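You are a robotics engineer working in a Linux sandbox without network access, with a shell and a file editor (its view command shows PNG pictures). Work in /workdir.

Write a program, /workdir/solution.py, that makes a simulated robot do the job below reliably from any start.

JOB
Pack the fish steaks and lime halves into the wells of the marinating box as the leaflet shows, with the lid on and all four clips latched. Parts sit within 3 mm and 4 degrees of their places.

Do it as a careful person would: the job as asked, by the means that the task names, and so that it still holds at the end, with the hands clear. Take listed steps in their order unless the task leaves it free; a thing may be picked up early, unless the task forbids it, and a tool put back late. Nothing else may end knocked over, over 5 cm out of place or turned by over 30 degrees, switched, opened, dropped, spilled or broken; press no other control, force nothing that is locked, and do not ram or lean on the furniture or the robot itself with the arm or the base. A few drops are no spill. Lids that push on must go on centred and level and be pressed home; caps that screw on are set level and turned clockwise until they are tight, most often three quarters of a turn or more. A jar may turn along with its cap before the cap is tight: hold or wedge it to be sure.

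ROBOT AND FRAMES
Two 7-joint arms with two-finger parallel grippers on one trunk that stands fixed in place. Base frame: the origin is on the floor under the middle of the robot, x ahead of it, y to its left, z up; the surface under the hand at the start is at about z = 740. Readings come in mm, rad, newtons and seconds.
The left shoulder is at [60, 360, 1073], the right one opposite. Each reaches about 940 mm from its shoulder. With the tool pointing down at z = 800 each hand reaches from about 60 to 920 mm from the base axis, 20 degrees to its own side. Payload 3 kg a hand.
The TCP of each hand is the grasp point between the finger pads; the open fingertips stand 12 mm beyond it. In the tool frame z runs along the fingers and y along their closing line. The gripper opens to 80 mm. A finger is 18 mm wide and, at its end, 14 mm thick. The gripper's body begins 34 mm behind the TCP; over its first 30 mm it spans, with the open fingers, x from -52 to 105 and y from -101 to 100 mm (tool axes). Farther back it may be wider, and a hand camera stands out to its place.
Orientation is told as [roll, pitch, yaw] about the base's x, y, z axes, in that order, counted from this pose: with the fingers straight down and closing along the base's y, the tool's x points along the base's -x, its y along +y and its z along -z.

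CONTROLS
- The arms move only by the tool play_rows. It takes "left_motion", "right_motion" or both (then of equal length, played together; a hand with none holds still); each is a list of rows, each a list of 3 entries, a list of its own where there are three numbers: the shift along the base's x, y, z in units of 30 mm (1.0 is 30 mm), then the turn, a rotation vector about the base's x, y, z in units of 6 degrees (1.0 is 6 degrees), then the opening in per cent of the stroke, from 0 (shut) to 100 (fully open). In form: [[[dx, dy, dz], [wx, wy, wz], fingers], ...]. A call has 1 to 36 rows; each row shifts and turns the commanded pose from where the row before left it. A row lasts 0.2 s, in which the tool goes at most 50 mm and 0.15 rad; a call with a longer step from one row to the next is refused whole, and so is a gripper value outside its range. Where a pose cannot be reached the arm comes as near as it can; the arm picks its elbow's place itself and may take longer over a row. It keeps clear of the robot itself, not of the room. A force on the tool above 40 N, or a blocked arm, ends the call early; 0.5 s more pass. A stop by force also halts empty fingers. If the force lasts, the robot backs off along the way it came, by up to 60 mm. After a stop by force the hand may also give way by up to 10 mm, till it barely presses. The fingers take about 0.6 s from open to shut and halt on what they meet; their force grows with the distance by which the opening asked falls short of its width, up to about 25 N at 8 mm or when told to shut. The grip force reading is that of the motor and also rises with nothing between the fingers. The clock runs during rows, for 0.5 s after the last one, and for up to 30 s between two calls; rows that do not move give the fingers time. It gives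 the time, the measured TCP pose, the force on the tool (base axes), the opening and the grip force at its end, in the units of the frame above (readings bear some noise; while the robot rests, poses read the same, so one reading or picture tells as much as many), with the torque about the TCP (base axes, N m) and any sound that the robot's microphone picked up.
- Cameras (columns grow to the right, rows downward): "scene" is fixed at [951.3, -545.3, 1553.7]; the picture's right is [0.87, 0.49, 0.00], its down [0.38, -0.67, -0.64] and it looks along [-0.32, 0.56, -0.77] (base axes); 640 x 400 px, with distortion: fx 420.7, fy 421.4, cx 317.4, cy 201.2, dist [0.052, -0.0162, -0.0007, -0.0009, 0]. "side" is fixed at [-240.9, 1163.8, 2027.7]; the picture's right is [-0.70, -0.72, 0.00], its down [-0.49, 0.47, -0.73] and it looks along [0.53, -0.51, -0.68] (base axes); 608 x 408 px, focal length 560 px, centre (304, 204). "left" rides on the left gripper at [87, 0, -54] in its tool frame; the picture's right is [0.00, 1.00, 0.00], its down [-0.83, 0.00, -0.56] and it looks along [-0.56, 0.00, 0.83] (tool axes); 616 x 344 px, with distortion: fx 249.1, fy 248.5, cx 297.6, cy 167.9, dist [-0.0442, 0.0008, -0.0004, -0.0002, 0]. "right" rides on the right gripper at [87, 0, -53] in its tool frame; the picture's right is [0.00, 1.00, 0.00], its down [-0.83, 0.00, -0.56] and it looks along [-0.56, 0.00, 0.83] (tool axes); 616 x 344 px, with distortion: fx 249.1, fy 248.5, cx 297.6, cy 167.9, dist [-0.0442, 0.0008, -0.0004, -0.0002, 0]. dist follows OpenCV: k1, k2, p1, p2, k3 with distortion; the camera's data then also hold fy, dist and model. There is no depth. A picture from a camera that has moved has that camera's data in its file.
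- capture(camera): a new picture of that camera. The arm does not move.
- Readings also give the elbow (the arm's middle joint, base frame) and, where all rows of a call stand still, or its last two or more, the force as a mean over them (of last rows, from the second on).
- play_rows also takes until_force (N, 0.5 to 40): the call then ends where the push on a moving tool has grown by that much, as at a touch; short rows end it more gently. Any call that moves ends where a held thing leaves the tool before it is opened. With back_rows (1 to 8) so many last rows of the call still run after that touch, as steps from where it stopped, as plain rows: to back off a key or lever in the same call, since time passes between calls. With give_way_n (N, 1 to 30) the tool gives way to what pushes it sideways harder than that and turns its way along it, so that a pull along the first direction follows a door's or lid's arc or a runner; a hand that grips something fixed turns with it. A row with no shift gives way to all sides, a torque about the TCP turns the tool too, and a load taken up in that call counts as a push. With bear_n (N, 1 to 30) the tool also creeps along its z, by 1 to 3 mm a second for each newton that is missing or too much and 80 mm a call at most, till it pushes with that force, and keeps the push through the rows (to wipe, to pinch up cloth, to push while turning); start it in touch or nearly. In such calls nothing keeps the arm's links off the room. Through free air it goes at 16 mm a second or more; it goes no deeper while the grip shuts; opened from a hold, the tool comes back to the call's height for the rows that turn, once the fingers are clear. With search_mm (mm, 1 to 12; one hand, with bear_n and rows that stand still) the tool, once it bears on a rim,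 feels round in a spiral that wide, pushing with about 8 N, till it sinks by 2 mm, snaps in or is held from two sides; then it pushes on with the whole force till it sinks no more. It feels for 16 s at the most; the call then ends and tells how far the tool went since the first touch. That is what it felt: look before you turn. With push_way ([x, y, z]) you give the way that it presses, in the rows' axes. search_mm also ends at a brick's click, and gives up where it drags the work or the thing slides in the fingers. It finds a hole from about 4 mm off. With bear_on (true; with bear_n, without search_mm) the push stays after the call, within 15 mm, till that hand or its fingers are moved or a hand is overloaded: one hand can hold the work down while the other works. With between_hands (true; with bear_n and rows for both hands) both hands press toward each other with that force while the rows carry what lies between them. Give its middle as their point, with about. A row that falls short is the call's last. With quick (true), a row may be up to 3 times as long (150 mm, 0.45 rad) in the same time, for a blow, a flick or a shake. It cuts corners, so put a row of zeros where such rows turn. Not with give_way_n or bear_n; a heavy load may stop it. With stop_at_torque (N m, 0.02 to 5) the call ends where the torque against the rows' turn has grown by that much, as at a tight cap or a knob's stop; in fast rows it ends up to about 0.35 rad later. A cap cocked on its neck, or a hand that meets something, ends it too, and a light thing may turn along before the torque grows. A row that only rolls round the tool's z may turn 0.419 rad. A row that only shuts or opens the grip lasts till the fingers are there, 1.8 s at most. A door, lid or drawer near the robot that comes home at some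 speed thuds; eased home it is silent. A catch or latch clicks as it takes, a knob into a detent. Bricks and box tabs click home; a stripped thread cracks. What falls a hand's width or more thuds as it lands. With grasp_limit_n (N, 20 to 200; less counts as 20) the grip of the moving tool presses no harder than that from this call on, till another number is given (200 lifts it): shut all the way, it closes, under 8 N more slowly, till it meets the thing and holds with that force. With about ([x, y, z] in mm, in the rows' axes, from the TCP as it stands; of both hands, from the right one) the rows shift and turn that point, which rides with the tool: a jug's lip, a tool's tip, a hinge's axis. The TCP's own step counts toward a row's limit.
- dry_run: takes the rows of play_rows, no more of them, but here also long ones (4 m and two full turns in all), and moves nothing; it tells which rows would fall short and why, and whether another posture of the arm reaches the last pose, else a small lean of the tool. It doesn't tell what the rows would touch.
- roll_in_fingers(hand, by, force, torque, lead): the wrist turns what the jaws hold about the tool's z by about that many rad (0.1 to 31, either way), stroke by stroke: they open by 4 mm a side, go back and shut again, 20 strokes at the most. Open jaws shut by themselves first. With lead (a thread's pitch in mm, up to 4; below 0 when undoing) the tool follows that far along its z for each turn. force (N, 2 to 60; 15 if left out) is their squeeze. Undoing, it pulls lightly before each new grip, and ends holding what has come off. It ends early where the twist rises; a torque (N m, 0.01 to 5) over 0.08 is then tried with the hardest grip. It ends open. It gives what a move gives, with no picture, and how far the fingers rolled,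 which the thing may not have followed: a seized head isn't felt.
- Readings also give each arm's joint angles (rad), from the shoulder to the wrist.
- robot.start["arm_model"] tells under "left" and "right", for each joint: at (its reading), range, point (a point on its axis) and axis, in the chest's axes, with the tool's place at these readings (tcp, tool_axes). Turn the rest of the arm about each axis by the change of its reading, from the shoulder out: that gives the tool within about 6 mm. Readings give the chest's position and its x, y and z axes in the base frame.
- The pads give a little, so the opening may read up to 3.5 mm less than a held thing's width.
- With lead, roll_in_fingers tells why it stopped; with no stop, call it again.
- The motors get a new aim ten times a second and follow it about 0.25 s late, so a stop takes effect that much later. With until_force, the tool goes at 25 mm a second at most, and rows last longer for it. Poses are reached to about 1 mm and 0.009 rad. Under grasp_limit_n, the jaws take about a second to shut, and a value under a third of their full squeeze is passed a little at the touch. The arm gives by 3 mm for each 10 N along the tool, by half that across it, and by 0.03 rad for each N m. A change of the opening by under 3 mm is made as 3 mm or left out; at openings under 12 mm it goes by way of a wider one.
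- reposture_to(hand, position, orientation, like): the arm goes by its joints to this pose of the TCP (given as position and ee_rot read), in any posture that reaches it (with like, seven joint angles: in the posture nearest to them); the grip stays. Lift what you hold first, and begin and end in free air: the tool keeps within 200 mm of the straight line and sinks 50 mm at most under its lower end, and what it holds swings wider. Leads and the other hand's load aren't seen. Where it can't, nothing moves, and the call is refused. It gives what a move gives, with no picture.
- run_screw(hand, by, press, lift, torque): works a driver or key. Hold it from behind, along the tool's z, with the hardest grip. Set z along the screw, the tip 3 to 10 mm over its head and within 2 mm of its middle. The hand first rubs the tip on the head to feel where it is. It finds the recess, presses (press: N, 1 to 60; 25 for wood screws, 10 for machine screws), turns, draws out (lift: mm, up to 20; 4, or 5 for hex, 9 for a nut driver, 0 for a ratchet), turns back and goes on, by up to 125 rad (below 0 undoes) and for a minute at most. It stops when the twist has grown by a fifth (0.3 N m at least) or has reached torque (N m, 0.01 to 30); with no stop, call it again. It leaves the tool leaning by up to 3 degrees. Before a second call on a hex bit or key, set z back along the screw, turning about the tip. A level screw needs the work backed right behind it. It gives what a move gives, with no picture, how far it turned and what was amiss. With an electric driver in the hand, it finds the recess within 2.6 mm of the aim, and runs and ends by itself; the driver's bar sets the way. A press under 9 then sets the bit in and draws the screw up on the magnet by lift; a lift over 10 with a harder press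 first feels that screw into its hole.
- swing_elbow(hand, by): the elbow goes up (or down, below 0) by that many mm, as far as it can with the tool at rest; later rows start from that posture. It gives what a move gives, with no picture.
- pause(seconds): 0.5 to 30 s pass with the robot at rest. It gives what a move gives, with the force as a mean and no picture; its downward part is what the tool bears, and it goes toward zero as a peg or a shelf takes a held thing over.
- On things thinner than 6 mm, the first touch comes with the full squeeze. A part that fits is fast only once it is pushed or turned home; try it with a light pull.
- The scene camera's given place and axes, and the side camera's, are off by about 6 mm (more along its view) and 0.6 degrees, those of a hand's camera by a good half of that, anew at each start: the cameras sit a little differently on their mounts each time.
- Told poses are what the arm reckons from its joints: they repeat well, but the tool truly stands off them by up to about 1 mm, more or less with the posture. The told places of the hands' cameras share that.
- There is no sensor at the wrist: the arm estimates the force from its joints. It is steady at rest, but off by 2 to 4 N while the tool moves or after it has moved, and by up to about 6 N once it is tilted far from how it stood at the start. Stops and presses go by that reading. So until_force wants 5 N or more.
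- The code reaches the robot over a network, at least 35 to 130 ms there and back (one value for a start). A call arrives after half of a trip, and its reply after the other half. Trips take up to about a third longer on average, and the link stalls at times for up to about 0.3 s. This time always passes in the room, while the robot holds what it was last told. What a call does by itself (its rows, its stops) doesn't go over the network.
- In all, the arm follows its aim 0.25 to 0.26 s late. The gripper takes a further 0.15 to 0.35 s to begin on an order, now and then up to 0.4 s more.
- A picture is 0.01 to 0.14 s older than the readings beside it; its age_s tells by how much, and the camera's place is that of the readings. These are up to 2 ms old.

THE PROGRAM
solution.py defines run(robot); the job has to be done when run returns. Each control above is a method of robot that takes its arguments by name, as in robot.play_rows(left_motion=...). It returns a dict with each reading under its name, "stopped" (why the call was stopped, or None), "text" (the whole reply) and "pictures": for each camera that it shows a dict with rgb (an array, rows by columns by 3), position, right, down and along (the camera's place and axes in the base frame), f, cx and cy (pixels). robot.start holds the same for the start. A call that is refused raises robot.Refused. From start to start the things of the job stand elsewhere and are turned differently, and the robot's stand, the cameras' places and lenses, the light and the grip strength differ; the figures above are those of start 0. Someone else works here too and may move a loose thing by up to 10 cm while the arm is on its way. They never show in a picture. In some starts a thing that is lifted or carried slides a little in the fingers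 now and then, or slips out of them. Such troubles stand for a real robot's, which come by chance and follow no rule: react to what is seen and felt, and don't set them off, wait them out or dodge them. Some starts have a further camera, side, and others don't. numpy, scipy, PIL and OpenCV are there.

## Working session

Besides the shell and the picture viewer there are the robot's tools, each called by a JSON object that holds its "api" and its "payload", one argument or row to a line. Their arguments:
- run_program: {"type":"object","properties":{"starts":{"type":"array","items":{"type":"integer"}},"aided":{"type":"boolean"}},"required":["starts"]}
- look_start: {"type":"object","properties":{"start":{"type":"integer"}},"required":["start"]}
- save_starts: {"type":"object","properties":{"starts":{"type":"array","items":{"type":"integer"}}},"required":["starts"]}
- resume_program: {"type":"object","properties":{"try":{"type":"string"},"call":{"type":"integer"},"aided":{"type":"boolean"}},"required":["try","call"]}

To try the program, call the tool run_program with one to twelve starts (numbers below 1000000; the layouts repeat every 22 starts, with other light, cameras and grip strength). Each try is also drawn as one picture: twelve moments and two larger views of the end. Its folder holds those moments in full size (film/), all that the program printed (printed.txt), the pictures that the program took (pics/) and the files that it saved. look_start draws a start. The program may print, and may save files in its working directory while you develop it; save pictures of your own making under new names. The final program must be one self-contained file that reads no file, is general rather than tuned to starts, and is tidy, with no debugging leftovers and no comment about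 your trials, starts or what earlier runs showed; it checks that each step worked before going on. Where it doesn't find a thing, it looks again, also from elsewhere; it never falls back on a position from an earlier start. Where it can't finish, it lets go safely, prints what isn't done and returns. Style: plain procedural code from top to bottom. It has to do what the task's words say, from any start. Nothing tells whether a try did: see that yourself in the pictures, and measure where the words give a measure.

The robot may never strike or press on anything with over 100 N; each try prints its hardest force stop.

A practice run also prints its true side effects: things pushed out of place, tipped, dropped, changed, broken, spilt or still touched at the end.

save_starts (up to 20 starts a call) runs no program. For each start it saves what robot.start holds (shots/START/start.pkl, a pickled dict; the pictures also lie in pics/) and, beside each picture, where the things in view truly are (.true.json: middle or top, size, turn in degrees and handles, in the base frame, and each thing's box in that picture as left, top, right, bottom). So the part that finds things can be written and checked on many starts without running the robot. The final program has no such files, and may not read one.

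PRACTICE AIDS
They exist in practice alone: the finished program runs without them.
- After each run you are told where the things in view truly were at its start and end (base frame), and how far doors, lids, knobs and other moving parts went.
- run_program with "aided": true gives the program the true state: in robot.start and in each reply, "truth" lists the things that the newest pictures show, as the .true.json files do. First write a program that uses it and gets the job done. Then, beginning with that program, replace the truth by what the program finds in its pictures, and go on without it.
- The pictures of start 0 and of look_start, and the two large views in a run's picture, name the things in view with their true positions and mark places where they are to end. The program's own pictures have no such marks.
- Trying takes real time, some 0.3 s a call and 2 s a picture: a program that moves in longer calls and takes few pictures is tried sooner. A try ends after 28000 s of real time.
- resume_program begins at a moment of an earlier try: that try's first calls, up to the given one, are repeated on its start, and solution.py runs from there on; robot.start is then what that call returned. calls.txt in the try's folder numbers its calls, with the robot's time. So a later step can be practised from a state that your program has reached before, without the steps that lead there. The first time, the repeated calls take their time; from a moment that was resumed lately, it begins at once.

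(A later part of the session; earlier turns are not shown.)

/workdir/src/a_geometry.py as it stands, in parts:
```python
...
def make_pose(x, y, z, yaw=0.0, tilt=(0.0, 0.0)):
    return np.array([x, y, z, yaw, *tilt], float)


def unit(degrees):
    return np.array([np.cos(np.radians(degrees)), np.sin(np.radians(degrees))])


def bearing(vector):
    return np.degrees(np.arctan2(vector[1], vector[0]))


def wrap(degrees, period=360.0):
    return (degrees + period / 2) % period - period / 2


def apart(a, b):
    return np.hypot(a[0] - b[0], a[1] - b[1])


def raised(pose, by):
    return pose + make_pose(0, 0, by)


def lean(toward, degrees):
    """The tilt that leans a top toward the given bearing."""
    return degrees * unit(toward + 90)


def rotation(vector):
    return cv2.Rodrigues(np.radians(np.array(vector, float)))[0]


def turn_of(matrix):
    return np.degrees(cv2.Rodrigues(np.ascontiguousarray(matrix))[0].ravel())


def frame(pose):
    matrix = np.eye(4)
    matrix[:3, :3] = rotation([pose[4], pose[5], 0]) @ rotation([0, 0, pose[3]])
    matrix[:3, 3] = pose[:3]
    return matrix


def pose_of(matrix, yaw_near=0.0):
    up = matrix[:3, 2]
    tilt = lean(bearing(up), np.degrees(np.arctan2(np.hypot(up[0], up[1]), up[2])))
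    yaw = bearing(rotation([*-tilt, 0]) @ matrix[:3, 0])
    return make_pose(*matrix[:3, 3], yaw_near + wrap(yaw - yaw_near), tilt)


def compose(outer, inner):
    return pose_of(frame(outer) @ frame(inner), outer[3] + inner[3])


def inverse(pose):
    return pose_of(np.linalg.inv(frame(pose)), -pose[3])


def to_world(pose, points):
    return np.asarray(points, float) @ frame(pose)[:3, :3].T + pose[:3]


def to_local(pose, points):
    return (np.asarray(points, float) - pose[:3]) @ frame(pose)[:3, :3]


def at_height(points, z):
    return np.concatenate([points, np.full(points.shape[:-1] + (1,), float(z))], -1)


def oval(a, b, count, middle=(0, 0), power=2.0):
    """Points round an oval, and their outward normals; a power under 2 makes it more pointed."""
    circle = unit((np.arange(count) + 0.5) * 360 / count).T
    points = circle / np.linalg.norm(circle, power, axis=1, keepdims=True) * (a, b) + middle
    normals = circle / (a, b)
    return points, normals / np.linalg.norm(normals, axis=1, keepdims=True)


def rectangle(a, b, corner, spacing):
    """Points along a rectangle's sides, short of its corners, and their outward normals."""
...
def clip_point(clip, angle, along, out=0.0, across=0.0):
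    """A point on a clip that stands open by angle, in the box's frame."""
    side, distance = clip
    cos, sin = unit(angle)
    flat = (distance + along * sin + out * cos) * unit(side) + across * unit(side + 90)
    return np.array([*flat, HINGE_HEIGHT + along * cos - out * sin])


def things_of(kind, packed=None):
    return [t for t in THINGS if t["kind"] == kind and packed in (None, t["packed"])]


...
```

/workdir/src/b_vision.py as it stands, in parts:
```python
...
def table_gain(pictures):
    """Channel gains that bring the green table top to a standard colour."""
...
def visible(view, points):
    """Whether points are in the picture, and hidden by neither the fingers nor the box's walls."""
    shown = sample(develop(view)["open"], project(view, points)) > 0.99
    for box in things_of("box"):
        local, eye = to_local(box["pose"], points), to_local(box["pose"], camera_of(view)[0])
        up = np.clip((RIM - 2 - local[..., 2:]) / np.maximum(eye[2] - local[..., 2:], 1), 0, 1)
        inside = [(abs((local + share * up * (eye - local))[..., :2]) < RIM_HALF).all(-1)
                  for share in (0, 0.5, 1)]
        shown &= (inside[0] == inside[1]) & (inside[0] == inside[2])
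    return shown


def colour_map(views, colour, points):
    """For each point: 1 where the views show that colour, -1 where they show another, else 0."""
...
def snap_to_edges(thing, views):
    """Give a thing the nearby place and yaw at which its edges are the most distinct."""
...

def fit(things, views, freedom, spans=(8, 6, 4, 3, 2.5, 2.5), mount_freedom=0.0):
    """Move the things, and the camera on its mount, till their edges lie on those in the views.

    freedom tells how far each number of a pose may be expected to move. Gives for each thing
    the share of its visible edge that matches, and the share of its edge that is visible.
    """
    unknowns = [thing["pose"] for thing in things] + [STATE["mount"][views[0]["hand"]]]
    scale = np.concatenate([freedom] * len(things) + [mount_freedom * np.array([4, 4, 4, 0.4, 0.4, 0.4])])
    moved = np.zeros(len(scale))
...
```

```bash
cd /workdir && cat > src/c_motion.py <<'EOF'
# ---------------------------------------------------------------- moving

YAW_MIDDLE = {"left": -47.0, "right": 47.0}  # of the wrist's range, counted from the arm's bearing
PARKED = {"left": make_pose(400, 540, 1020), "right": make_pose(380, -440, 1020)}
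HAND_PARTS = [(-22, 22, 102, 34), (-33, 33, 102, 58), (22, 53, 16, 43), (-117, -22, 16, 46),
              (-92, 92, 92, 110)]  # from x, to x, half width and underside


class Trouble(Exception):
    """A step did not work."""


def reading(hand, name):
    return np.array(STATE["reply"][f"{hand}_{name}"], float)


def turned_into_range(hand, pose):
    middle = bearing(pose[:3] - STATE["shoulder"][hand]) + YAW_MIDDLE[hand]
    return make_pose(*pose[:3], middle + wrap(pose[3] - middle), pose[4:])


def hand_pose(hand):
    roll, pitch, yaw = np.degrees(reading(hand, "ee_rot"))
    matrix = frame(make_pose(*reading(hand, "position"), yaw))
    matrix[:3, :3] = matrix[:3, :3] @ rotation([0, pitch, 0]) @ rotation([roll, 0, 0])
    return turned_into_range(hand, pose_of(matrix))


def steps_along(path, shift, turn):
    """Poses along a path, at most shift mm and turn degrees apart."""
    steps = [path[0]]
    for start, end in zip(path, path[1:]):
        lengths = np.linalg.norm((end - start).reshape(2, 3), axis=1) / (shift, turn)
        steps += list(np.linspace(start, end, int(lengths.max()) + 2)[1:])
    return steps


def rows_of(hand, steps):
    return [[((b - a)[:3] / 30).tolist(), (turn_of(frame(b)[:3, :3] @ frame(a)[:3, :3].T) / 6).tolist(),
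             float(STATE["opening"][hand] / 0.8)] for a, b in zip(steps, steps[1:])]


def play(hand, path, pace=35, rest=1, **options):
    """Move along a path at pace mm a row. Tells whether the hand went through without a stop."""
    rows = rows_of(hand, steps_along([STATE["aim"][hand], *path] + path[-1:] * rest, pace, 8))
    for first in range(0, len(rows), 36):
        reply = STATE["robot"].play_rows(**{hand + "_motion": rows[first:first + 36]}, **options)
        STATE["reply"] = reply
        STATE["clicks"] += any(line.startswith("heard") and "click" in line for line in reply["text"].split("\n"))
        if reply["stopped"]:
            break
    astray = reply["stopped"] or abs(hand_pose(hand) - path[-1]).max() > 12
    STATE["aim"][hand] = hand_pose(hand) if astray else path[-1]
    return not astray


def move(hand, path, pace=35, **options):
    if not play(hand, path, pace, **options):
        raise Trouble(f"the {hand} hand was stopped on its way: {STATE['reply']['stopped']}")


def trim(hand):
    """Take out what the hand, in free air, still stands off its aim."""
    aim = STATE["aim"][hand]
    if abs(hand_pose(hand) - aim).max() > 0.6:
        STATE["aim"][hand] = hand_pose(hand)
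        move(hand, [aim])


def fingers(hand, opening):
    STATE["opening"][hand] = opening
    play(hand, [STATE["aim"][hand]], rest=4)


def rise(hand, pace=20):
    aim = STATE["aim"][hand]
    move(hand, [raised(aim, max(cruise_height() - aim[2], 0))], pace)


def cruise_height():
    return TABLE + RIM + (58 if things_of("lid", packed=True) else 38)


def travel(hand, goal, opening=None):
    """Go to a pose by a clear way, with the other hand parked."""
    other = "right" if hand == "left" else "left"
    if apart(STATE["aim"][other], PARKED[other]) > 30 and goal is not PARKED[hand]:
        travel(other, PARKED[other])
    path = route(hand, turned_into_range(hand, goal))
    if path is None:
        raise Trouble(f"the {hand} hand finds no clear way")
    if opening is not None:
        STATE["opening"][hand] = opening
    move(hand, path, 30 if STATE["held"] else 45, rest=2)


# ---------------------------------------------------------------- what a hand can get at

def in_reach(hand, pose, spare=0.0):
    shoulder, up = STATE["shoulder"][hand], frame(pose)[:3, 2]
    flange = pose[:3] + 207 * up - shoulder
    along = flange @ up
    stretch = np.hypot(np.sqrt(flange @ flange - along ** 2) - 88, along)
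    twist = pose[3] - bearing(flange) - YAW_MIDDLE[hand]
    return stretch < 710 - spare and np.hypot(*flange[:2]) > 230 + spare and abs(twist) < 148 - spare


def top_points(thing):
    """Points on the upper side of a thing."""
    kind = thing["kind"]
    if kind == "leaflet":
        points = [[(z / 2, y, z) for y in np.linspace(-215, 215, 22) for z in range(0, 271, 15)]]
    elif kind == "box":
        points = [at_height(rectangle(*RIM_HALF + 2, 0, 8)[0], RIM),
                  [clip_point(clip, angle, 40, out, across) for clip, angle in STATE["clips"].items()
                   for out in (-10, 0, 10) for across in (-17, -6, 6, 17)]]
    elif kind in ("deck", "lid"):
        points = [at_height(rectangle(129 - k, 94 - k, 0, 14)[0], 9) for k in (0, 30, 60)] + [[(0, 0, 32)]]
    else:
        a, b, top = {"steak": (38, 24, 18), "lime": (18, 18, 20), "dish": (55, 55, 0)}[kind]
        points = [at_height(oval(a / k, b / k, 24 // k)[0], top) for k in (1, 3)]
    return to_world(thing["pose"], np.vstack(points))


def obstacles(but=()):
    """Points on all things but the given ones."""
    return np.vstack([np.zeros((1, 3))] + [top_points(t) for t in THINGS if not any(t is b for b in but)])


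def clearance(pose, opening, points):
    """The least gap between the hand and the points."""
    x, y, z = to_local(pose, points).T
    gaps = [np.max([x0 - x, x - x1, abs(y) - half, under - z], 0) for x0, x1, half, under in HAND_PARTS]
    gaps += [np.max([abs(x) - 11, abs(y) - opening / 2 - 14 - (z + 12) / 4, -12 - z], 0)]
    return np.min(gaps)


def route(hand, goal):
    """Poses that lead up, across and down to the goal, in reach and clear of the leaflet."""
    aim = STATE["aim"][hand]
    if abs(goal - aim)[[0, 1, 3, 4, 5]].max() < 12:
        return [goal]
    up, over = [raised(pose, max(cruise_height() - pose[2], 0)) for pose in (aim, goal)]
    leaflet = obstacles(but=[t for t in THINGS if t["kind"] != "leaflet"])
    for back in (0, 50, 100, 160):
        inward = [pose - make_pose(*back * unit(bearing(pose[:3] - STATE["shoulder"][hand]) / 2), 0)
                  for pose in (up, over)]
        steps = steps_along([up, *inward, over], 30, 12)
        gaps = [clearance(step, 80, leaflet) for step in steps]
        if min(gaps) >= min(30, gaps[0] - 1, gaps[-1] - 1) and all(in_reach(hand, step, -6) for step in steps):
            return [up, *inward, over, goal]
    return None


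def choose(hand, options, opening, but=(), margin=4.0):
    """The cheapest of (cost, poses) options at which the hand is in reach and touches nothing."""
    points, aim = obstacles(but), STATE["aim"][hand]
    ranked = []
    for cost, poses in options:
        poses = [pose + turned_into_range(hand, poses[0]) - poses[0] for pose in poses]
        ranked.append((cost + abs(poses[0][3] - aim[3]) / 60, poses))
    for _, poses in sorted(ranked, key=lambda option: option[0]):
        if all(in_reach(hand, pose) and clearance(pose, opening, points) > margin for pose in poses):
            return poses
    return None


EOF
cat > src/d_seeing.py <<'EOF'
# ---------------------------------------------------------------- finding things

COUNT = {"steak": 8, "lime": 2, "deck": 1, "lid": 1, "box": 1, "leaflet": 1}
STANDS_AT = {"steak": TABLE + 1, "lime": TABLE + 4}  # on the board or beside it, in the dish
LEAST_SCORE = {"steak": 0.62, "lime": 0.62, "deck": 0.45, "lid": 0.36, "box": 0.45, "leaflet": 0.4}
WORKPLACE = make_pose(600, 180, TABLE)
LOOKOUTS = {"left": [(400, 540), (680, 580), (680, 240), (400, 170)], "right": [(400, -180), (680, -180)]}
LYING = np.array([9, 9, 0.5, 9, 0, 0])  # how freely a fit may move each number of a pose
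FREE = np.array([9, 9, 5, 9, 4, 4])


def look(hand):
    picture = STATE["robot"].capture(camera=hand)["pictures"][hand]
    return dict(picture, hand=hand, opening=reading(hand, "opening"), hand_pose=hand_pose(hand))


def look_down_on(hand, pose, height, yaw=None):
    """A view from that height over a pose, as straight from above as the arm allows."""
    options = []
    for turn, slant in itertools.product(range(0, 360, 15), (0, 8, 16, 25, 35, 45)):
        side = STATE["aim"][hand][3] + turn
        back = height * np.tan(np.radians(slant)) * unit(side)
        camera = make_pose(*pose[:2] - back, pose[2] + height, side, lean(side, 25 - slant))
        cost = slant / 3 + (0 if yaw is None else abs(wrap(side - yaw)) / 3)
        options.append((cost, [compose(camera, make_pose(87, 0, -54))]))
    chosen = choose(hand, options, 80, margin=12)
    if chosen is None:
        raise Trouble("the camera cannot be brought over a thing")
    travel(hand, chosen[0], None if STATE["held"] else 80)
    return look(hand)


def refine(thing, views, freedom=LYING):
    """Fit a thing's pose to the views, if they show it near there. Tells whether they do."""
    trial = dict(thing, pose=thing["pose"].copy())
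    snap_to_edges(trial, views)
    (matched, shown), = fit([trial], views, freedom)
    if thing["kind"] == "lime":
        trial["pose"][3] = thing["pose"][3]
    if matched < 0.35 or shown < 0.25:
        return False
    thing["pose"] = trial["pose"]
    return True


def in_box(pose):
    return any((abs(to_local(box["pose"], pose[:3])[:2]) < RIM_HALF).all() for box in things_of("box"))


def find(kind, views, around, radius):
    """Note the unpacked things of a kind that the views show around a place, and give them."""
    wanted = COUNT[kind] - len(things_of(kind, packed=True))
    around = make_pose(*around[:2], STANDS_AT.get(kind, TABLE))
    found = []
    for score, pose in spot(kind, views, around, radius, COUNT[kind] + 2):
        if len(found) == wanted or score < LEAST_SCORE[kind]:
            break
        thing = {"kind": kind, "pose": pose, "packed": False}
        if kind != "box" and in_box(pose):
            continue
        twins = [t for t in things_of(kind, packed=False) if COUNT[kind] == 1 or apart(t["pose"], pose) < 25]
        if twins:
            thing = twins[0]
            thing["pose"] = make_pose(*pose[:3], thing["pose"][3] + wrap(pose[3] - thing["pose"][3], 180))
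        else:
            THINGS.append(thing)
        found.append(thing)
    return found


def forget(things):
    THINGS[:] = [t for t in THINGS if not any(t is thing for thing in things)]


def survey(round_=0):
    """Look over the whole table, each round from other places, and note all loose things anew."""
    views = []
    for hand in ("right", "left"):
        shift, yaw = 45 * min(round_, 1) * unit(130 * round_), 25 * np.sin(2 * round_)
        for place in LOOKOUTS[hand]:
            travel(hand, make_pose(*place + shift, 1045, yaw, lean(yaw, 16)), 80)
            views.append(look(hand))
        STATE["gain"].setdefault(hand, table_gain([view for view in views if view["hand"] == hand]))
    forget([t for t in THINGS if t["kind"] in GRIPS and not t["packed"]])
    for kind in ("leaflet", "box", "deck", "lid", "lime", "steak"):
        if kind in GRIPS or not things_of(kind):
            find(kind, views, WORKPLACE, 640)


def calibrate(hand, thing, heights):
    """Learn how the camera sits on its mount, from views of a thing from several sides."""
    middle = bearing(thing["pose"][:3] - STATE["shoulder"][hand]) + YAW_MIDDLE[hand]
    views = [look_down_on(hand, thing["pose"], height, middle + turn)
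             for height, turn in zip(heights, np.linspace(130, -130, len(heights)))]
    things = find(thing["kind"], views, thing["pose"], 150)
    if things and max(fit(things, views, LYING, (10, 8, 6, 4, 3, 2.5, 2.5), 1))[0] > 0.5:
        return True
    STATE["mount"][hand][:] = 0
    return False


def check_box(view):
    """Bring the poses of the box and of the deck in it up to date. Tells whether the view shows them."""
    before = the("box")["pose"]
    if not refine(the("box"), [view]):
        return False
    carry_contents(before)
    return all(refine(deck, [view]) for deck in things_of("deck", packed=True)[len(things_of("lid", True)):])


def carry_contents(box_before):
    for thing in THINGS:
        if thing["packed"]:
            thing["pose"] = compose(the("box")["pose"], compose(inverse(box_before), thing["pose"]))


def measure_box():
    """Find the box anew from above, also where it has been moved."""
    for height in (270, 330, 390):
        before = the("box")["pose"]
        view = look_down_on("left", before, height)
        if find("box", [view], before, 130):
            carry_contents(before)
            if check_box(view):
                return view
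    raise Trouble("the box is not to be seen")


EOF
cat > src/e_job.py <<'EOF'
# ---------------------------------------------------------------- picking up and putting down

GRIPS = {  # the TCP's height over the underside, the width, and the room left beside it on the way down
    "steak": (19.5, 47.6, 12), "lime": (20.0, 35.0, 12), "deck": (22.0, 18.0, 16), "lid": (26.0, 28.0, 16)}
PLAIN = [(0, 0, 0)]  # skew, pitch and roll of the hand on a thing
SLANTED = list(itertools.product((0, -15, 15, -30, 30), (0, -10, 10, 20, 30, 40), (0, -6, 6, -12, 12)))


def width_across(thing, pose):
    """A thing's width along the closing line of a hand at pose."""
    width = GRIPS[thing["kind"]][1]
    return np.hypot(*unit(pose[3] - thing["pose"][3]) * (width, 74 if thing["kind"] == "steak" else width))


def plan_grasp(hand, thing, slants, margin=4.0):
    """A pose at which the hand can grasp a thing, or None."""
    kind, (x, y, z, yaw) = thing["kind"], thing["pose"][:4]
    height, width, room = GRIPS[kind]
    if abs(y - STATE["shoulder"][hand][1]) > 570:
        return None
    options = []
    for skew, pitch, roll in slants:
        if kind == "steak" or skew == roll == 0:
            for side in yaw + skew + np.arange(0, 360, 180 if kind == "steak" else 15):
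                grasp = make_pose(x, y, z + height, side, lean(side, pitch) + lean(side + 90, roll))
                options.append((abs(skew) / 4 + abs(pitch) / 3 + abs(roll), [grasp]))
    chosen = choose(hand, options, width + room, [thing], margin)
    return chosen and chosen[0]


def squeeze(hand, thing):
    """Shut the fingers on a thing: firmly on the deck and the lid, just enough on food."""
    width = width_across(thing, STATE["aim"][hand])
    asked = 0 if thing["kind"] in ("deck", "lid") else width - 2.6
    for _ in range(4):
        fingers(hand, asked)
        force = reading(hand, "finger_force")
        if force > 4 or asked == 0:
            break
        fingers(hand, asked + 5)
        asked -= (5.5 - force) / 2
    if force <= 4 or abs(reading(hand, "opening") - width + 2) > 5:
        raise Trouble(f"the fingers did not close on the {thing['kind']}")


def pick(hand, thing, slants):
    """Look at a thing from above and again from close by, then grasp it and lift it."""
    kind = thing["kind"]
    grasp = plan_grasp(hand, thing, slants)
    for hover, radius in ((100, 130), (30, 20)):
        travel(hand, raised(grasp, hover), 80 if hover > 50 else width_across(thing, grasp) + GRIPS[kind][2])
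        view = look(hand)
        if not (any(t is thing for t in find(kind, [view], thing["pose"], radius)) and refine(thing, [view])):
            raise Trouble(f"the {kind} is no longer where it was")
        grasp = plan_grasp(hand, thing, slants, margin=2)
        if grasp is None:
            raise Trouble(f"the {hand} hand cannot get at the {kind}")
    travel(hand, raised(grasp, 24))
    trim(hand)
    move(hand, [grasp], 4, until_force=7)
    squeeze(hand, thing)
    forget([thing])
    STATE["held"] = dict(thing, hand=hand, width=reading(hand, "opening"),
                         grip=compose(inverse(hand_pose(hand)), thing["pose"]))
    rise(hand, 15)
    check_hold()


def still_held():
    held = STATE["held"]
    return reading(held["hand"], "finger_force") > 2 and reading(held["hand"], "opening") > held["width"] - 4


def check_hold():
    if not still_held():
        raise Trouble(f"the {STATE['held']['kind']} slipped out of the fingers")


def free_places(thing):
    """Places on the table, the nearest first, with no other thing close by."""
    grid = np.mgrid[200:1000:20, -400:800:20].reshape(2, -1).T.astype(float)
    points = obstacles()
    for place in sorted(grid, key=lambda place: apart(place, thing["pose"])):
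        if np.linalg.norm(points[:, :2] - place, axis=1).min() > 45:
            yield place


def put_aside():
    """Put the held thing down on a free place where the left hand can grasp it plainly."""
    held = STATE["held"]
    hand, kind = held["hand"], held["kind"]
    opening, points = held["width"] + GRIPS[kind][2], obstacles()
    for place, turn in itertools.product(free_places(held), (0, 30, -30, 60, -60, 90)):
        pose = make_pose(*place, TABLE + 2, held["pose"][3] + turn)
        thing = {"kind": kind, "pose": pose, "packed": False}
        if not in_reach("left", make_pose(*pose[:3], YAW_MIDDLE["left"]), 25):
            continue
        outline = top_points(thing)[:, :2]
        if (min(cv2.pointPolygonTest(STATE["table"], tuple(point), True) for point in outline) < 0
                or np.linalg.norm(points[:, None, :2] - outline, axis=2).min() < 20
                or plan_grasp("left", thing, PLAIN, margin=12) is None):
            continue
        chosen = choose(hand, [(0, [compose(pose, inverse(held["grip"]))])], opening, margin=8)
        if chosen:
            travel(hand, raised(chosen[0], 30))
            check_hold()
            play(hand, chosen, 4, until_force=7)
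            release(hand, opening)
            THINGS.append(thing)
            return
    raise Trouble(f"there is no free place for the {kind}")


def release(hand, opening):
    fingers(hand, opening)
    STATE["held"] = None
    rise(hand)


def fetch(kind):
    """Get a thing of this kind into the left hand, by way of a better place where need be."""
    things = sorted(things_of(kind, packed=False), key=lambda t: apart(t["pose"], STATE["shoulder"]["left"]))
    for hand, slants in (("left", PLAIN), ("right", PLAIN), ("right", SLANTED), ("left", SLANTED)):
        for thing in things:
            if plan_grasp(hand, thing, slants) is not None:
                pick(hand, thing, slants)
                if (hand, slants) != ("left", PLAIN):
                    put_aside()
                    pick("left", THINGS[-1], PLAIN)
                return
    raise Trouble(f"no {kind} is to be seen within reach")


# ---------------------------------------------------------------- packing

def seat_of(step):
    """The pose at which a step's part belongs."""
    return compose(the(step["holder"])["pose"], step["seat"])


def setting_poses(step):
    """The hand's poses at which the held part is set in, one for each way round."""
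    seat, holder = step["seat"], the(step["holder"])["pose"]
    tilt = lean(-90 * np.sign(seat[1]), step["lean"])
    height = seat[2] + 26 * np.sin(np.radians(step["lean"]))
    return [compose(compose(holder, make_pose(*seat[:2], height, seat[3] + turn, tilt)),
                    inverse(STATE["held"]["grip"])) for turn in (0, 180)]


def plan_setting(step):
    """Of the setting poses, rather the one with the camera over the box."""
    box = the("box")
    options = [(0 if in_box(compose(pose, make_pose(-87, 0, 0))) else 4, [pose]) for pose in setting_poses(step)]
    chosen = choose("left", options, 60, [box] + [t for t in THINGS if t["packed"]])
    if chosen is None:
        raise Trouble(f"the place of the {step['kind']} is out of reach")
    return chosen[0]


def check_grip(view):
    """Measure how the held part sits in the fingers."""
    check_hold()
    held = STATE["held"]
    held["pose"] = compose(view["hand_pose"], held["grip"])
    if not refine(held, [view], np.array([9, 9, 1, 9, 1, 1])):
        raise Trouble(f"the {held['kind']} sits askew in the fingers")
    grip = compose(inverse(view["hand_pose"]), held["pose"])
    held["grip"] = make_pose(*grip[:3], 0 if held["kind"] == "lime" else grip[3])


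def hover_over_seat(step):
    """Bring the held part over its seat and give the hand's pose for setting it in."""
    if step["kind"] == "lime":
        STATE["held"]["grip"][3] = 0
    goal = plan_setting(step)
    travel("left", raised(goal, cruise_height() - goal[2]))
    view = look("left")
    check_grip(view)
    if step["kind"] in ("steak", "lime") and not check_box(view):
        raise Trouble("the box is no longer where it was")
    goal = plan_setting(step)
    travel("left", raised(goal, cruise_height() - goal[2] - 6))
    trim("left")
    return goal


def set_in_food(step):
    goal = hover_over_seat(step)
    move("left", [raised(goal, 8)], 5, until_force=8)
    check_hold()
    play("left", [goal], 2, until_force=7)
    release("left", STATE["held"]["width"] + 7.5)


def set_in_plate(step):
    """Lower the deck or the lid into the box, feeling for the way in, and press it home."""
    goal = hover_over_seat(step)
    for shift in ((0, 0), (1.5, 0), (-1.5, 0), (0, 1.5), (0, -1.5)):
        down = raised(goal, -2) + make_pose(*shift, 0)
        move("left", [make_pose(*down[:2], STATE["aim"]["left"][2], down[3])])
        play("left", [down], 3, until_force=8)
        play("left", [raised(STATE["aim"]["left"], -step["press"])], 1, rest=3)
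        check_hold()
        if hand_pose("left")[2] < goal[2] + 2.5:
            play("left", [raised(STATE["aim"]["left"], step["press"])])
            return release("left", STATE["held"]["width"] + 14)
        rise("left", 8)
    raise Trouble(f"the {step['kind']} does not go into the box")


def inspect(step):
    """The part that lies at a step's seat as seen from above, or None."""
    kind = step["kind"]
    if kind in ("deck", "lid"):
        view = look_down_on("left", seat_of(step), 230)
    else:
        view = look_down_on("left", seat_of(step), TABLE + 195 - seat_of(step)[2])
        if not check_box(view):
            raise Trouble("the box is no longer where it was")
    (score, pose), = spot(kind, [view], seat_of(step), 16)
    part = {"kind": kind, "pose": pose, "packed": True}
    if score > LEAST_SCORE[kind] and refine(part, [view], FREE if kind in ("deck", "lid") else LYING):
        return part
    return None


def offset_of(part, step):
    """How far a part is off its seat, in mm and in degrees."""
    off = compose(inverse(seat_of(step)), part["pose"])
    yaw = 0 if part["kind"] == "lime" else wrap(off[3], 180)
    return np.linalg.norm(off[:3]), np.linalg.norm([yaw, *off[4:]])


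def pack(step):
    if step["kind"] in ("deck", "lid"):
        measure_box()
    fetch(step["kind"])
    if step["kind"] in ("deck", "lid"):
        set_in_plate(step)
    else:
        set_in_food(step)
    part = inspect(step)
    if part is None:
        raise Trouble(f"the {step['kind']} is not in its place")
    THINGS.append(part)
    print("{}: {:.1f} mm and {:.1f} degrees off its place".format(step["name"], *offset_of(part, step)))


# ---------------------------------------------------------------- the clips

def clip_angle(clip, view):
    """How far a clip stands open, by how far its blue reaches out from the box."""
    angles = np.arange(0, 75, 5)
    scores = []
    for angle in angles:
        on, beyond = [np.mean(colour_map([view], "blue", to_world(the("box")["pose"], [[
            clip_point(clip, angle, 38, 5, across) + at_height(out * unit(clip[0]), 0) for across in (-9, 0, 9)]])))
            for out in (0, 9)]
        scores.append(on - beyond)
    return angles[np.argmax(scores)]


def clip_options(clip, points, turns):
    """Paths through points in the box's frame, with the hand leaning as little as its reach allows."""
    box = the("box")["pose"]
    points = to_world(box, points)
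    toward = bearing(STATE["shoulder"]["left"] - points[0])
    return [(slant, [make_pose(*point, box[3] + clip[0] + turn, lean(toward, slant)) for point in points])
            for turn in turns for slant in range(0, 41, 4)]


def latch(step):
    """Raise a clip by its sides, then push it home with the shut fingers."""
    clip, ignored = step["clip"], [t for t in THINGS if t["packed"] or t["kind"] == "box"]
    view = measure_box()
    angle = clip_angle(clip, view)
    print("clip angle", angle)
    angle = STATE["clips"][clip]
    if angle > 35:
        arc = [clip_point(clip, a, 36, 0) + (0, 0, 3) for a in np.linspace(angle, 24, 7)]
        path = choose("left", clip_options(clip, arc, (0, 180)), 46, ignored)
        if path is None:
            raise Trouble("a clip is out of reach")
        travel("left", raised(path[0], 35), 46)
        move("left", path[:1], 5, until_force=8)
        fingers("left", 28)
        play("left", path[1:], 4, until_force=12)
        release("left", 46)
    clicks = STATE["clicks"]
    line = [clip_point(clip, 0, 33, out) for out in (48, 24)]
    path = choose("left", clip_options(clip, line, (0, 180)), 0, ignored)
    if path is None:
        raise Trouble("a clip is out of reach")
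    travel("left", raised(path[0], 30), 0)
    move("left", path[:1], 5, until_force=8)
    play("left", path[1:], 2, until_force=12)
    play("left", path[:1], 8)
    rise("left")
    if STATE["clicks"] == clicks:
        raise Trouble("the clip did not click")
    STATE["clips"][clip] = 0
    print(step["name"] + ": latched")


# ---------------------------------------------------------------- the job

def leaflet_steps():
    def part(name, kind, holder, seat, lean=0, press=0):
        return {"name": name, "do": pack, "kind": kind, "holder": holder, "seat": make_pose(*seat),
                "lean": lean, "press": press}

    return ([part(f"lower steak {k}", "steak", "box", (*well, BOX_FLOOR), lean=8) for k, well in enumerate(WELLS, 1)]
            + [part("deck", "deck", "box", (0, 0, DECK_SEAT), press=1)]
            + [part(f"lime {k}", "lime", "deck", (*well, DECK_FLOOR, 90)) for k, well in enumerate(LIME_WELLS, 1)]
            + [part(f"upper steak {k}", "steak", "deck", (*well, DECK_FLOOR), lean=5) for k, well in enumerate(WELLS, 1)]
            + [part("lid", "lid", "box", (0, 0, LID_SEAT), press=6)]
            + [{"name": f"clip {k}", "do": latch, "clip": clip} for k, clip in enumerate(CLIPS, 1)])


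def begin(robot):
    start = robot.start
    chest, axes = np.array(start["chest position"]), np.array(start["chest axes"])
    THINGS.clear()
    STATE.update(robot=robot, reply=start, held=None, clicks=0, gain={}, clips=dict.fromkeys(CLIPS, CLIP_OPEN),
                 mount={hand: np.zeros(6) for hand in PARKED}, opening=dict.fromkeys(PARKED, 80),
                 shoulder={hand: chest + start["arm_model"][hand]["point"][0] @ axes for hand in PARKED})
    STATE["aim"] = {hand: hand_pose(hand) for hand in PARKED}


def get_bearings():
    """Find all things and calibrate both hand cameras."""
    for round_ in range(4):
        survey(round_)
        if all(len(things_of(kind)) == count for kind, count in COUNT.items()):
            break
    if not things_of("box") or not things_of("steak"):
        raise Trouble("the box or the steaks are not to be seen")
    THINGS.extend([dict(lime, kind="dish") for lime in things_of("lime")])
    STATE["table"] = cv2.convexHull(obstacles(things_of("leaflet"))[1:, :2].astype(np.float32))
    for hand, kind, heights in (("right", "steak", (180, 260, 180, 260)), ("left", "box", (330, 190) * 3)):
        nearest = sorted(things_of(kind), key=lambda t: apart(t["pose"], STATE["shoulder"][hand] + (480, 0, 0)))
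        if not any(calibrate(hand, thing, heights) for thing in (nearest * 3)[:3]):
            raise Trouble(f"the {hand} camera could not be calibrated")


def let_go():
    """Put down what a hand still holds, open the fingers and lift them clear."""
    if STATE["held"] and still_held():
        rise(STATE["held"]["hand"], 10)
        put_aside()
    STATE["held"] = None
    for hand in PARKED:
        if STATE["aim"][hand][2] < cruise_height():
            release(hand, min(reading(hand, "opening") + 7, 80))


def run(robot):
    begin(robot)
    steps = leaflet_steps()
    try:
        get_bearings()
        failures = 0
        while steps and failures < 3:
            try:
                if failures:
                    let_go()
                    measure_box()
                    survey(failures)
                steps[0]["do"](steps[0])
                steps, failures = steps[1:], 0
            except (Trouble, robot.Refused) as trouble:
                print(f"{steps[0]['name']}: {trouble}")
                failures += 1
        let_go()
        for hand in PARKED:
            travel(hand, PARKED[hand], 80)
    except (Trouble, robot.Refused) as trouble:
        print(f"Giving up: {trouble}")
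    print("Not done: " + ", ".join(step["name"] for step in steps) if steps else "The box is packed and latched.")
EOF
cat > dev.py <<'EOF'


# ================= dev wrapper
import pickle, traceback, sys, time
np.set_printoptions(precision=1, suppress=True, linewidth=200)
LOG = []; DEV = {"n": 0, "truth": [], "lines": []}
def dlog(*a):
    DEV["lines"].append(f"[{DEV['n']}] " + " ".join(str(x) for x in a))
_print = print
def print(*a):
    dlog("PRINT", *a); _print(f"[{DEV['n']}]", *[str(x)[:150] for x in a])
class Spy:
    def __init__(s, r): s.r = r; s.start = r.start; s.Refused = r.Refused
    def __getattr__(s, name):
        def f(**kw):
            DEV["n"] += 1
            out = getattr(s.r, name)(**kw)
            T = out.get("truth") or []
            DEV["truth"] = T["things"] if isinstance(T, dict) else T
            if name == "play_rows":
                h = "left" if "left_motion" in kw else "right"
                heard = [l for l in out["text"].split("\n") if l.startswith("heard")]
                extra = ""
                if STATE.get("held"):
                    t = true_pose(dict(STATE["held"], pose=np.array(out[h + "_position"])))
                    if t is not None:
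                        old = STATE["reply"]; STATE["reply"] = out; hp = hand_pose(h); STATE["reply"] = old
                        extra = f"inhand {to_local(hp, t[:3])} yaw {wrap(t[3]-hp[3],180):.0f} tilt {t[4]}"
                dlog("  ", sys._getframe(2).f_code.co_name, sys._getframe(3).f_code.co_name, h[0], len(kw[h + "_motion"]), out[h + "_position"], np.degrees(out[h + "_ee_rot"]), "F", out[h + "_ft_force"], "op", out[h + "_opening"], out[h + "_finger_force"], "t", out["t"], (out["stopped"] or "")[:90], *heard, extra)
            return out
        return f
NAMES = {"steak": "steak", "lime": "lime half", "deck": "deck", "lid": "box lid", "box": "marinating box", "leaflet": "leaflet", "dish": "dish"}
HALF = {"steak": 9, "lime": 10, "deck": 15, "lid": 16, "box": 33, "leaflet": 133, "dish": 4}
def true_pose(thing):
    L = [t for t in DEV["truth"] if NAMES[thing["kind"]] in t["name"] and "centre" in t]
    if not L: return None
    t = min(L, key=lambda t: np.linalg.norm(np.array(t["centre"]) - thing["pose"][:3]))
    if apart(t["centre"], thing["pose"]) > 130: return None
    return np.array([*t["centre"], t.get("yaw", 0), t.get("tilt", 0)], float)
def err(thing):
    t = true_pose(thing)
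    if t is None: return ""
    return f"ERR {to_world(thing['pose'], [0, 0, HALF[thing['kind']]]) - t[:3]} {wrap(thing['pose'][3] - t[3], 180) * (thing['kind'] != 'lime'):.1f} tilt {t[4]}"
_look = look
def look(hand):
    v = _look(hand); v["n"] = DEV["n"]
    LOG.append(dict(view={k: x for k, x in v.items() if k != "rgb"}, truth=DEV["truth"], things=pickle.loads(pickle.dumps(THINGS)), held=pickle.loads(pickle.dumps(STATE["held"])),
                    stack=[f.name for f in traceback.extract_stack()[-5:-1]]))
    return v
_fit = fit
def fit(things, views, *a, **k):
    out = _fit(things, views, *a, **k)
    for t, o in zip(things, out):
        dlog("fit", sys._getframe(2).f_code.co_name, t["kind"], t["pose"], f"{o[0]:.2f} {o[1]:.2f}", err(t))
    if len(views) > 1: dlog("mount", {h: m.round(2).tolist() for h, m in STATE["mount"].items()})
    return out
_spot = spot
def spot(kind, *a, **k):
    out = _spot(kind, *a, **k)
    dlog("spot", kind, *[f"{s:.2f}@{p[[0,1,3]].astype(int).tolist()}" for s, p in out if s > 0.3])
    return out
_offset_of = offset_of
def offset_of(part, step):
    t, b = true_pose(part), true_pose(the(step["holder"]))
    off = compose(inverse(seat_of(step)), part["pose"]); off[3] = wrap(off[3], 180)
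    if t is not None and b is not None:
        hp = make_pose(b[0], b[1], b[2] - HALF[step["holder"]], the(step["holder"])["pose"][3] + wrap(b[3] - the(step["holder"])["pose"][3], 180))
        dlog("RESULT", step["name"], "est", off, "true", to_local(hp, t[:3]) - step["seat"][:3] - [0, 0, HALF[part["kind"]]], wrap(t[3] - b[3], 180), "tilt", t[4])
    else:
        dlog("RESULT", step["name"], "est", off)
    return _offset_of(part, step)
_run = run
def run(robot):
    t0 = time.process_time()
    try:
        _run(Spy(robot))
    except Exception:
        _print(traceback.format_exc()[-900:])
    finally:
        dlog("cpu", time.process_time() - t0)
        open("log.txt", "w").write("\n".join(DEV["lines"]) + "\n")
        pickle.dump(dict(log=LOG, state={k: v for k, v in STATE.items() if k not in ("robot", "reply")}), open("log.pkl", "wb"))
EOF
python3 - <<'EOF'
s=open('/workdir/src/b_vision.py').read()
s=s.replace("def fit(things, views, freedom, spans=(8, 6, 4, 3, 2.5, 2.5)","def fit(things, views, freedom, spans=(5, 4, 3, 2.5, 2.5)")
s=s.replace('''    """Whether points are in the picture, and hidden by neither the fingers nor the box's walls."""''','''    """Whether points are in the picture, and not hidden by the fingers, the box's walls or the leaflet."""''')
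s=s.replace('''        shown &= (inside[0] == inside[1]) & (inside[0] == inside[2])
''','''        shown &= (inside[0] == inside[1]) & (inside[0] == inside[2])
    for leaflet in things_of("leaflet"):
        local = to_local(leaflet["pose"], points)
        shown &= (local[..., 0] < 0) | (abs(local[..., 1]) > 210)
''')
open('/workdir/src/b_vision.py','w').write(s)
EOF
cat > mk.sh <<'EOF'
#!/bin/sh
cd /workdir
if [ "$1" = final ]; then cat src/*.py > solution.py; else cat src/*.py dev.py $1 > solution.py; fi
python3 -c "import ast;ast.parse(open('/workdir/solution.py').read())" && wc -l solution.py
EOF
chmod +x mk.sh; ./mk.sh
```

```text
1188 solution.py
```

{"api": "run_program", "payload": {
  "starts": [0],
  "aided": true
}}

```text
start 0: the program ran to its end; ended at 880 s after 441 calls; force stops 0; side effects: none; picture: runs/010_start0/film.png
truly, at the start (base frame, mm): steel marinating box middle [741.0, 189.0, 773.0], turned -118.0 degrees; white upper deck middle [608.0, 525.0, 755.0], turned -104.0 degrees; clear box lid middle [931.0, 546.0, 756.0], turned 180.0 degrees; turmeric rubbed fish steak middle [551.0, -108.0, 751.0], turned -30.0 degrees; turmeric rubbed fish steak middle [604.0, -221.0, 751.0], turned -84.0 degrees; turmeric rubbed fish steak middle [663.0, -97.0, 751.0], turned -82.0 degrees; turmeric rubbed fish steak middle [690.0, -285.0, 750.0], turned -174.0 degrees; turmeric rubbed fish steak middle [742.0, -83.0, 751.0], turned -71.0 degrees; turmeric rubbed fish steak middle [681.0, -203.0, 751.0], turned -71.0 degrees; turmeric rubbed fish steak middle [839.0, -38.0, 751.0], turned 168.0 degrees; turmeric rubbed fish steak middle [872.0, -201.0, 751.0], turned 161.0 degrees; lime half middle [521.0, 128.0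, 754.0], turned -92.0 degrees; lime half middle [519.0, 60.0, 754.0], turned -92.0 degrees; front box clip middle [633.0, 245.0, 781.0], turned to 70.0 degrees (shut 0.0, open 70.0); small steel dish middle [520.0, 94.0, 744.0], turned -92.0 degrees; right box clip middle [669.0, 50.0, 781.0], turned to 70.0 degrees (shut 0.0, open 70.0)
truly, at the end (base frame, mm): steel marinating box middle [741.0, 189.0, 773.0], turned -118.0 degrees; white upper deck middle [742.0, 188.0, 787.0], turned -118.0 degrees; clear box lid middle [931.0, 546.0, 756.0], turned 180.0 degrees; turmeric rubbed fish steak middle [736.0, 271.0, 755.0], turned -115.0 degrees; turmeric rubbed fish steak middle [670.0, 144.0, 755.0], turned -119.0 degrees; turmeric rubbed fish steak middle [811.0, 232.0, 755.0], turned 59.0 degrees; turmeric rubbed fish steak middle [813.0, 233.0, 785.0], turned -118.0 degrees; turmeric rubbed fish steak middle [746.0, 104.0, 755.0], turned -116.0 degrees; turmeric rubbed fish steak middle [671.0, 142.0, 785.0], turned -117.0 degrees; turmeric rubbed fish steak middle [738.0, 270.0, 785.0], turned -116.0 degrees; turmeric rubbed fish steak middle [745.0, 104.0, 785.0], turned 63.0 degrees; lime half middle [694.0, 212.0, 786.0], turned -165.0 degrees; lime half middle [790.0, 163.0, 786.0], turned 76.0 degrees; front box clip middle [633.0, 245.0, 781.0], turned to 70.0 degrees (shut 0.0, open 70.0)
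truly, parts that move: front box clip turns from 0 (shut) to 70 (open) degrees: 70 at the start, 70 to 70 on the way, 70 at the end; right box clip turns from 0 (shut) to 70 (open) degrees: 70 at the start, 70 to 70 on the way, 70 at the end; left box clip turns from 0 (shut) to 70 (open) degrees: 70 at the start, 70 to 70 on the way, 70 at the end; back box clip turns from 0 (shut) to 70 (open) degrees: 70 at the start, 70 to 70 on the way, 70 at the end
[56] lower steak 1: 3.8 mm and 4.8 degrees off its place
[60] lower steak 2: the steak is no longer where it was
[96] lower steak 2: 6.1 mm and 17.0 degrees off its place
[132] lower steak 3: 1.3 mm and 0.7 degrees off its place
[165] lower steak 4: 1.4 mm and 2.7 degrees off its place
[187] deck: 2.0 mm and 0.2 degrees off its place
[205] lime 1: 1.1 mm and 0.1 degrees off its place
[223] lime 2: 0.8 mm and 0.1 degrees off its place
[256] upper steak 1: 3.0 mm and 3.2 degrees off its place
[295] upper steak 2: 2.2 mm and 0.4 degrees off its place
[298] upper steak 3: the steak is no longer where it was
[347] upper steak 3: 1.2 mm and 0.7 degrees off its place
[350] upper steak 4: the steak is no longer where it was
[401] upper steak 4: 1.5 mm and 0.2 degrees off its place
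[403] lid: no lid is to be seen within reach
[421] lid: no lid is to be seen within reach
[439] lid: no lid is to be seen within reach
[441] Not done: lid, clip 1, clip 2, clip 3, clip 4
```

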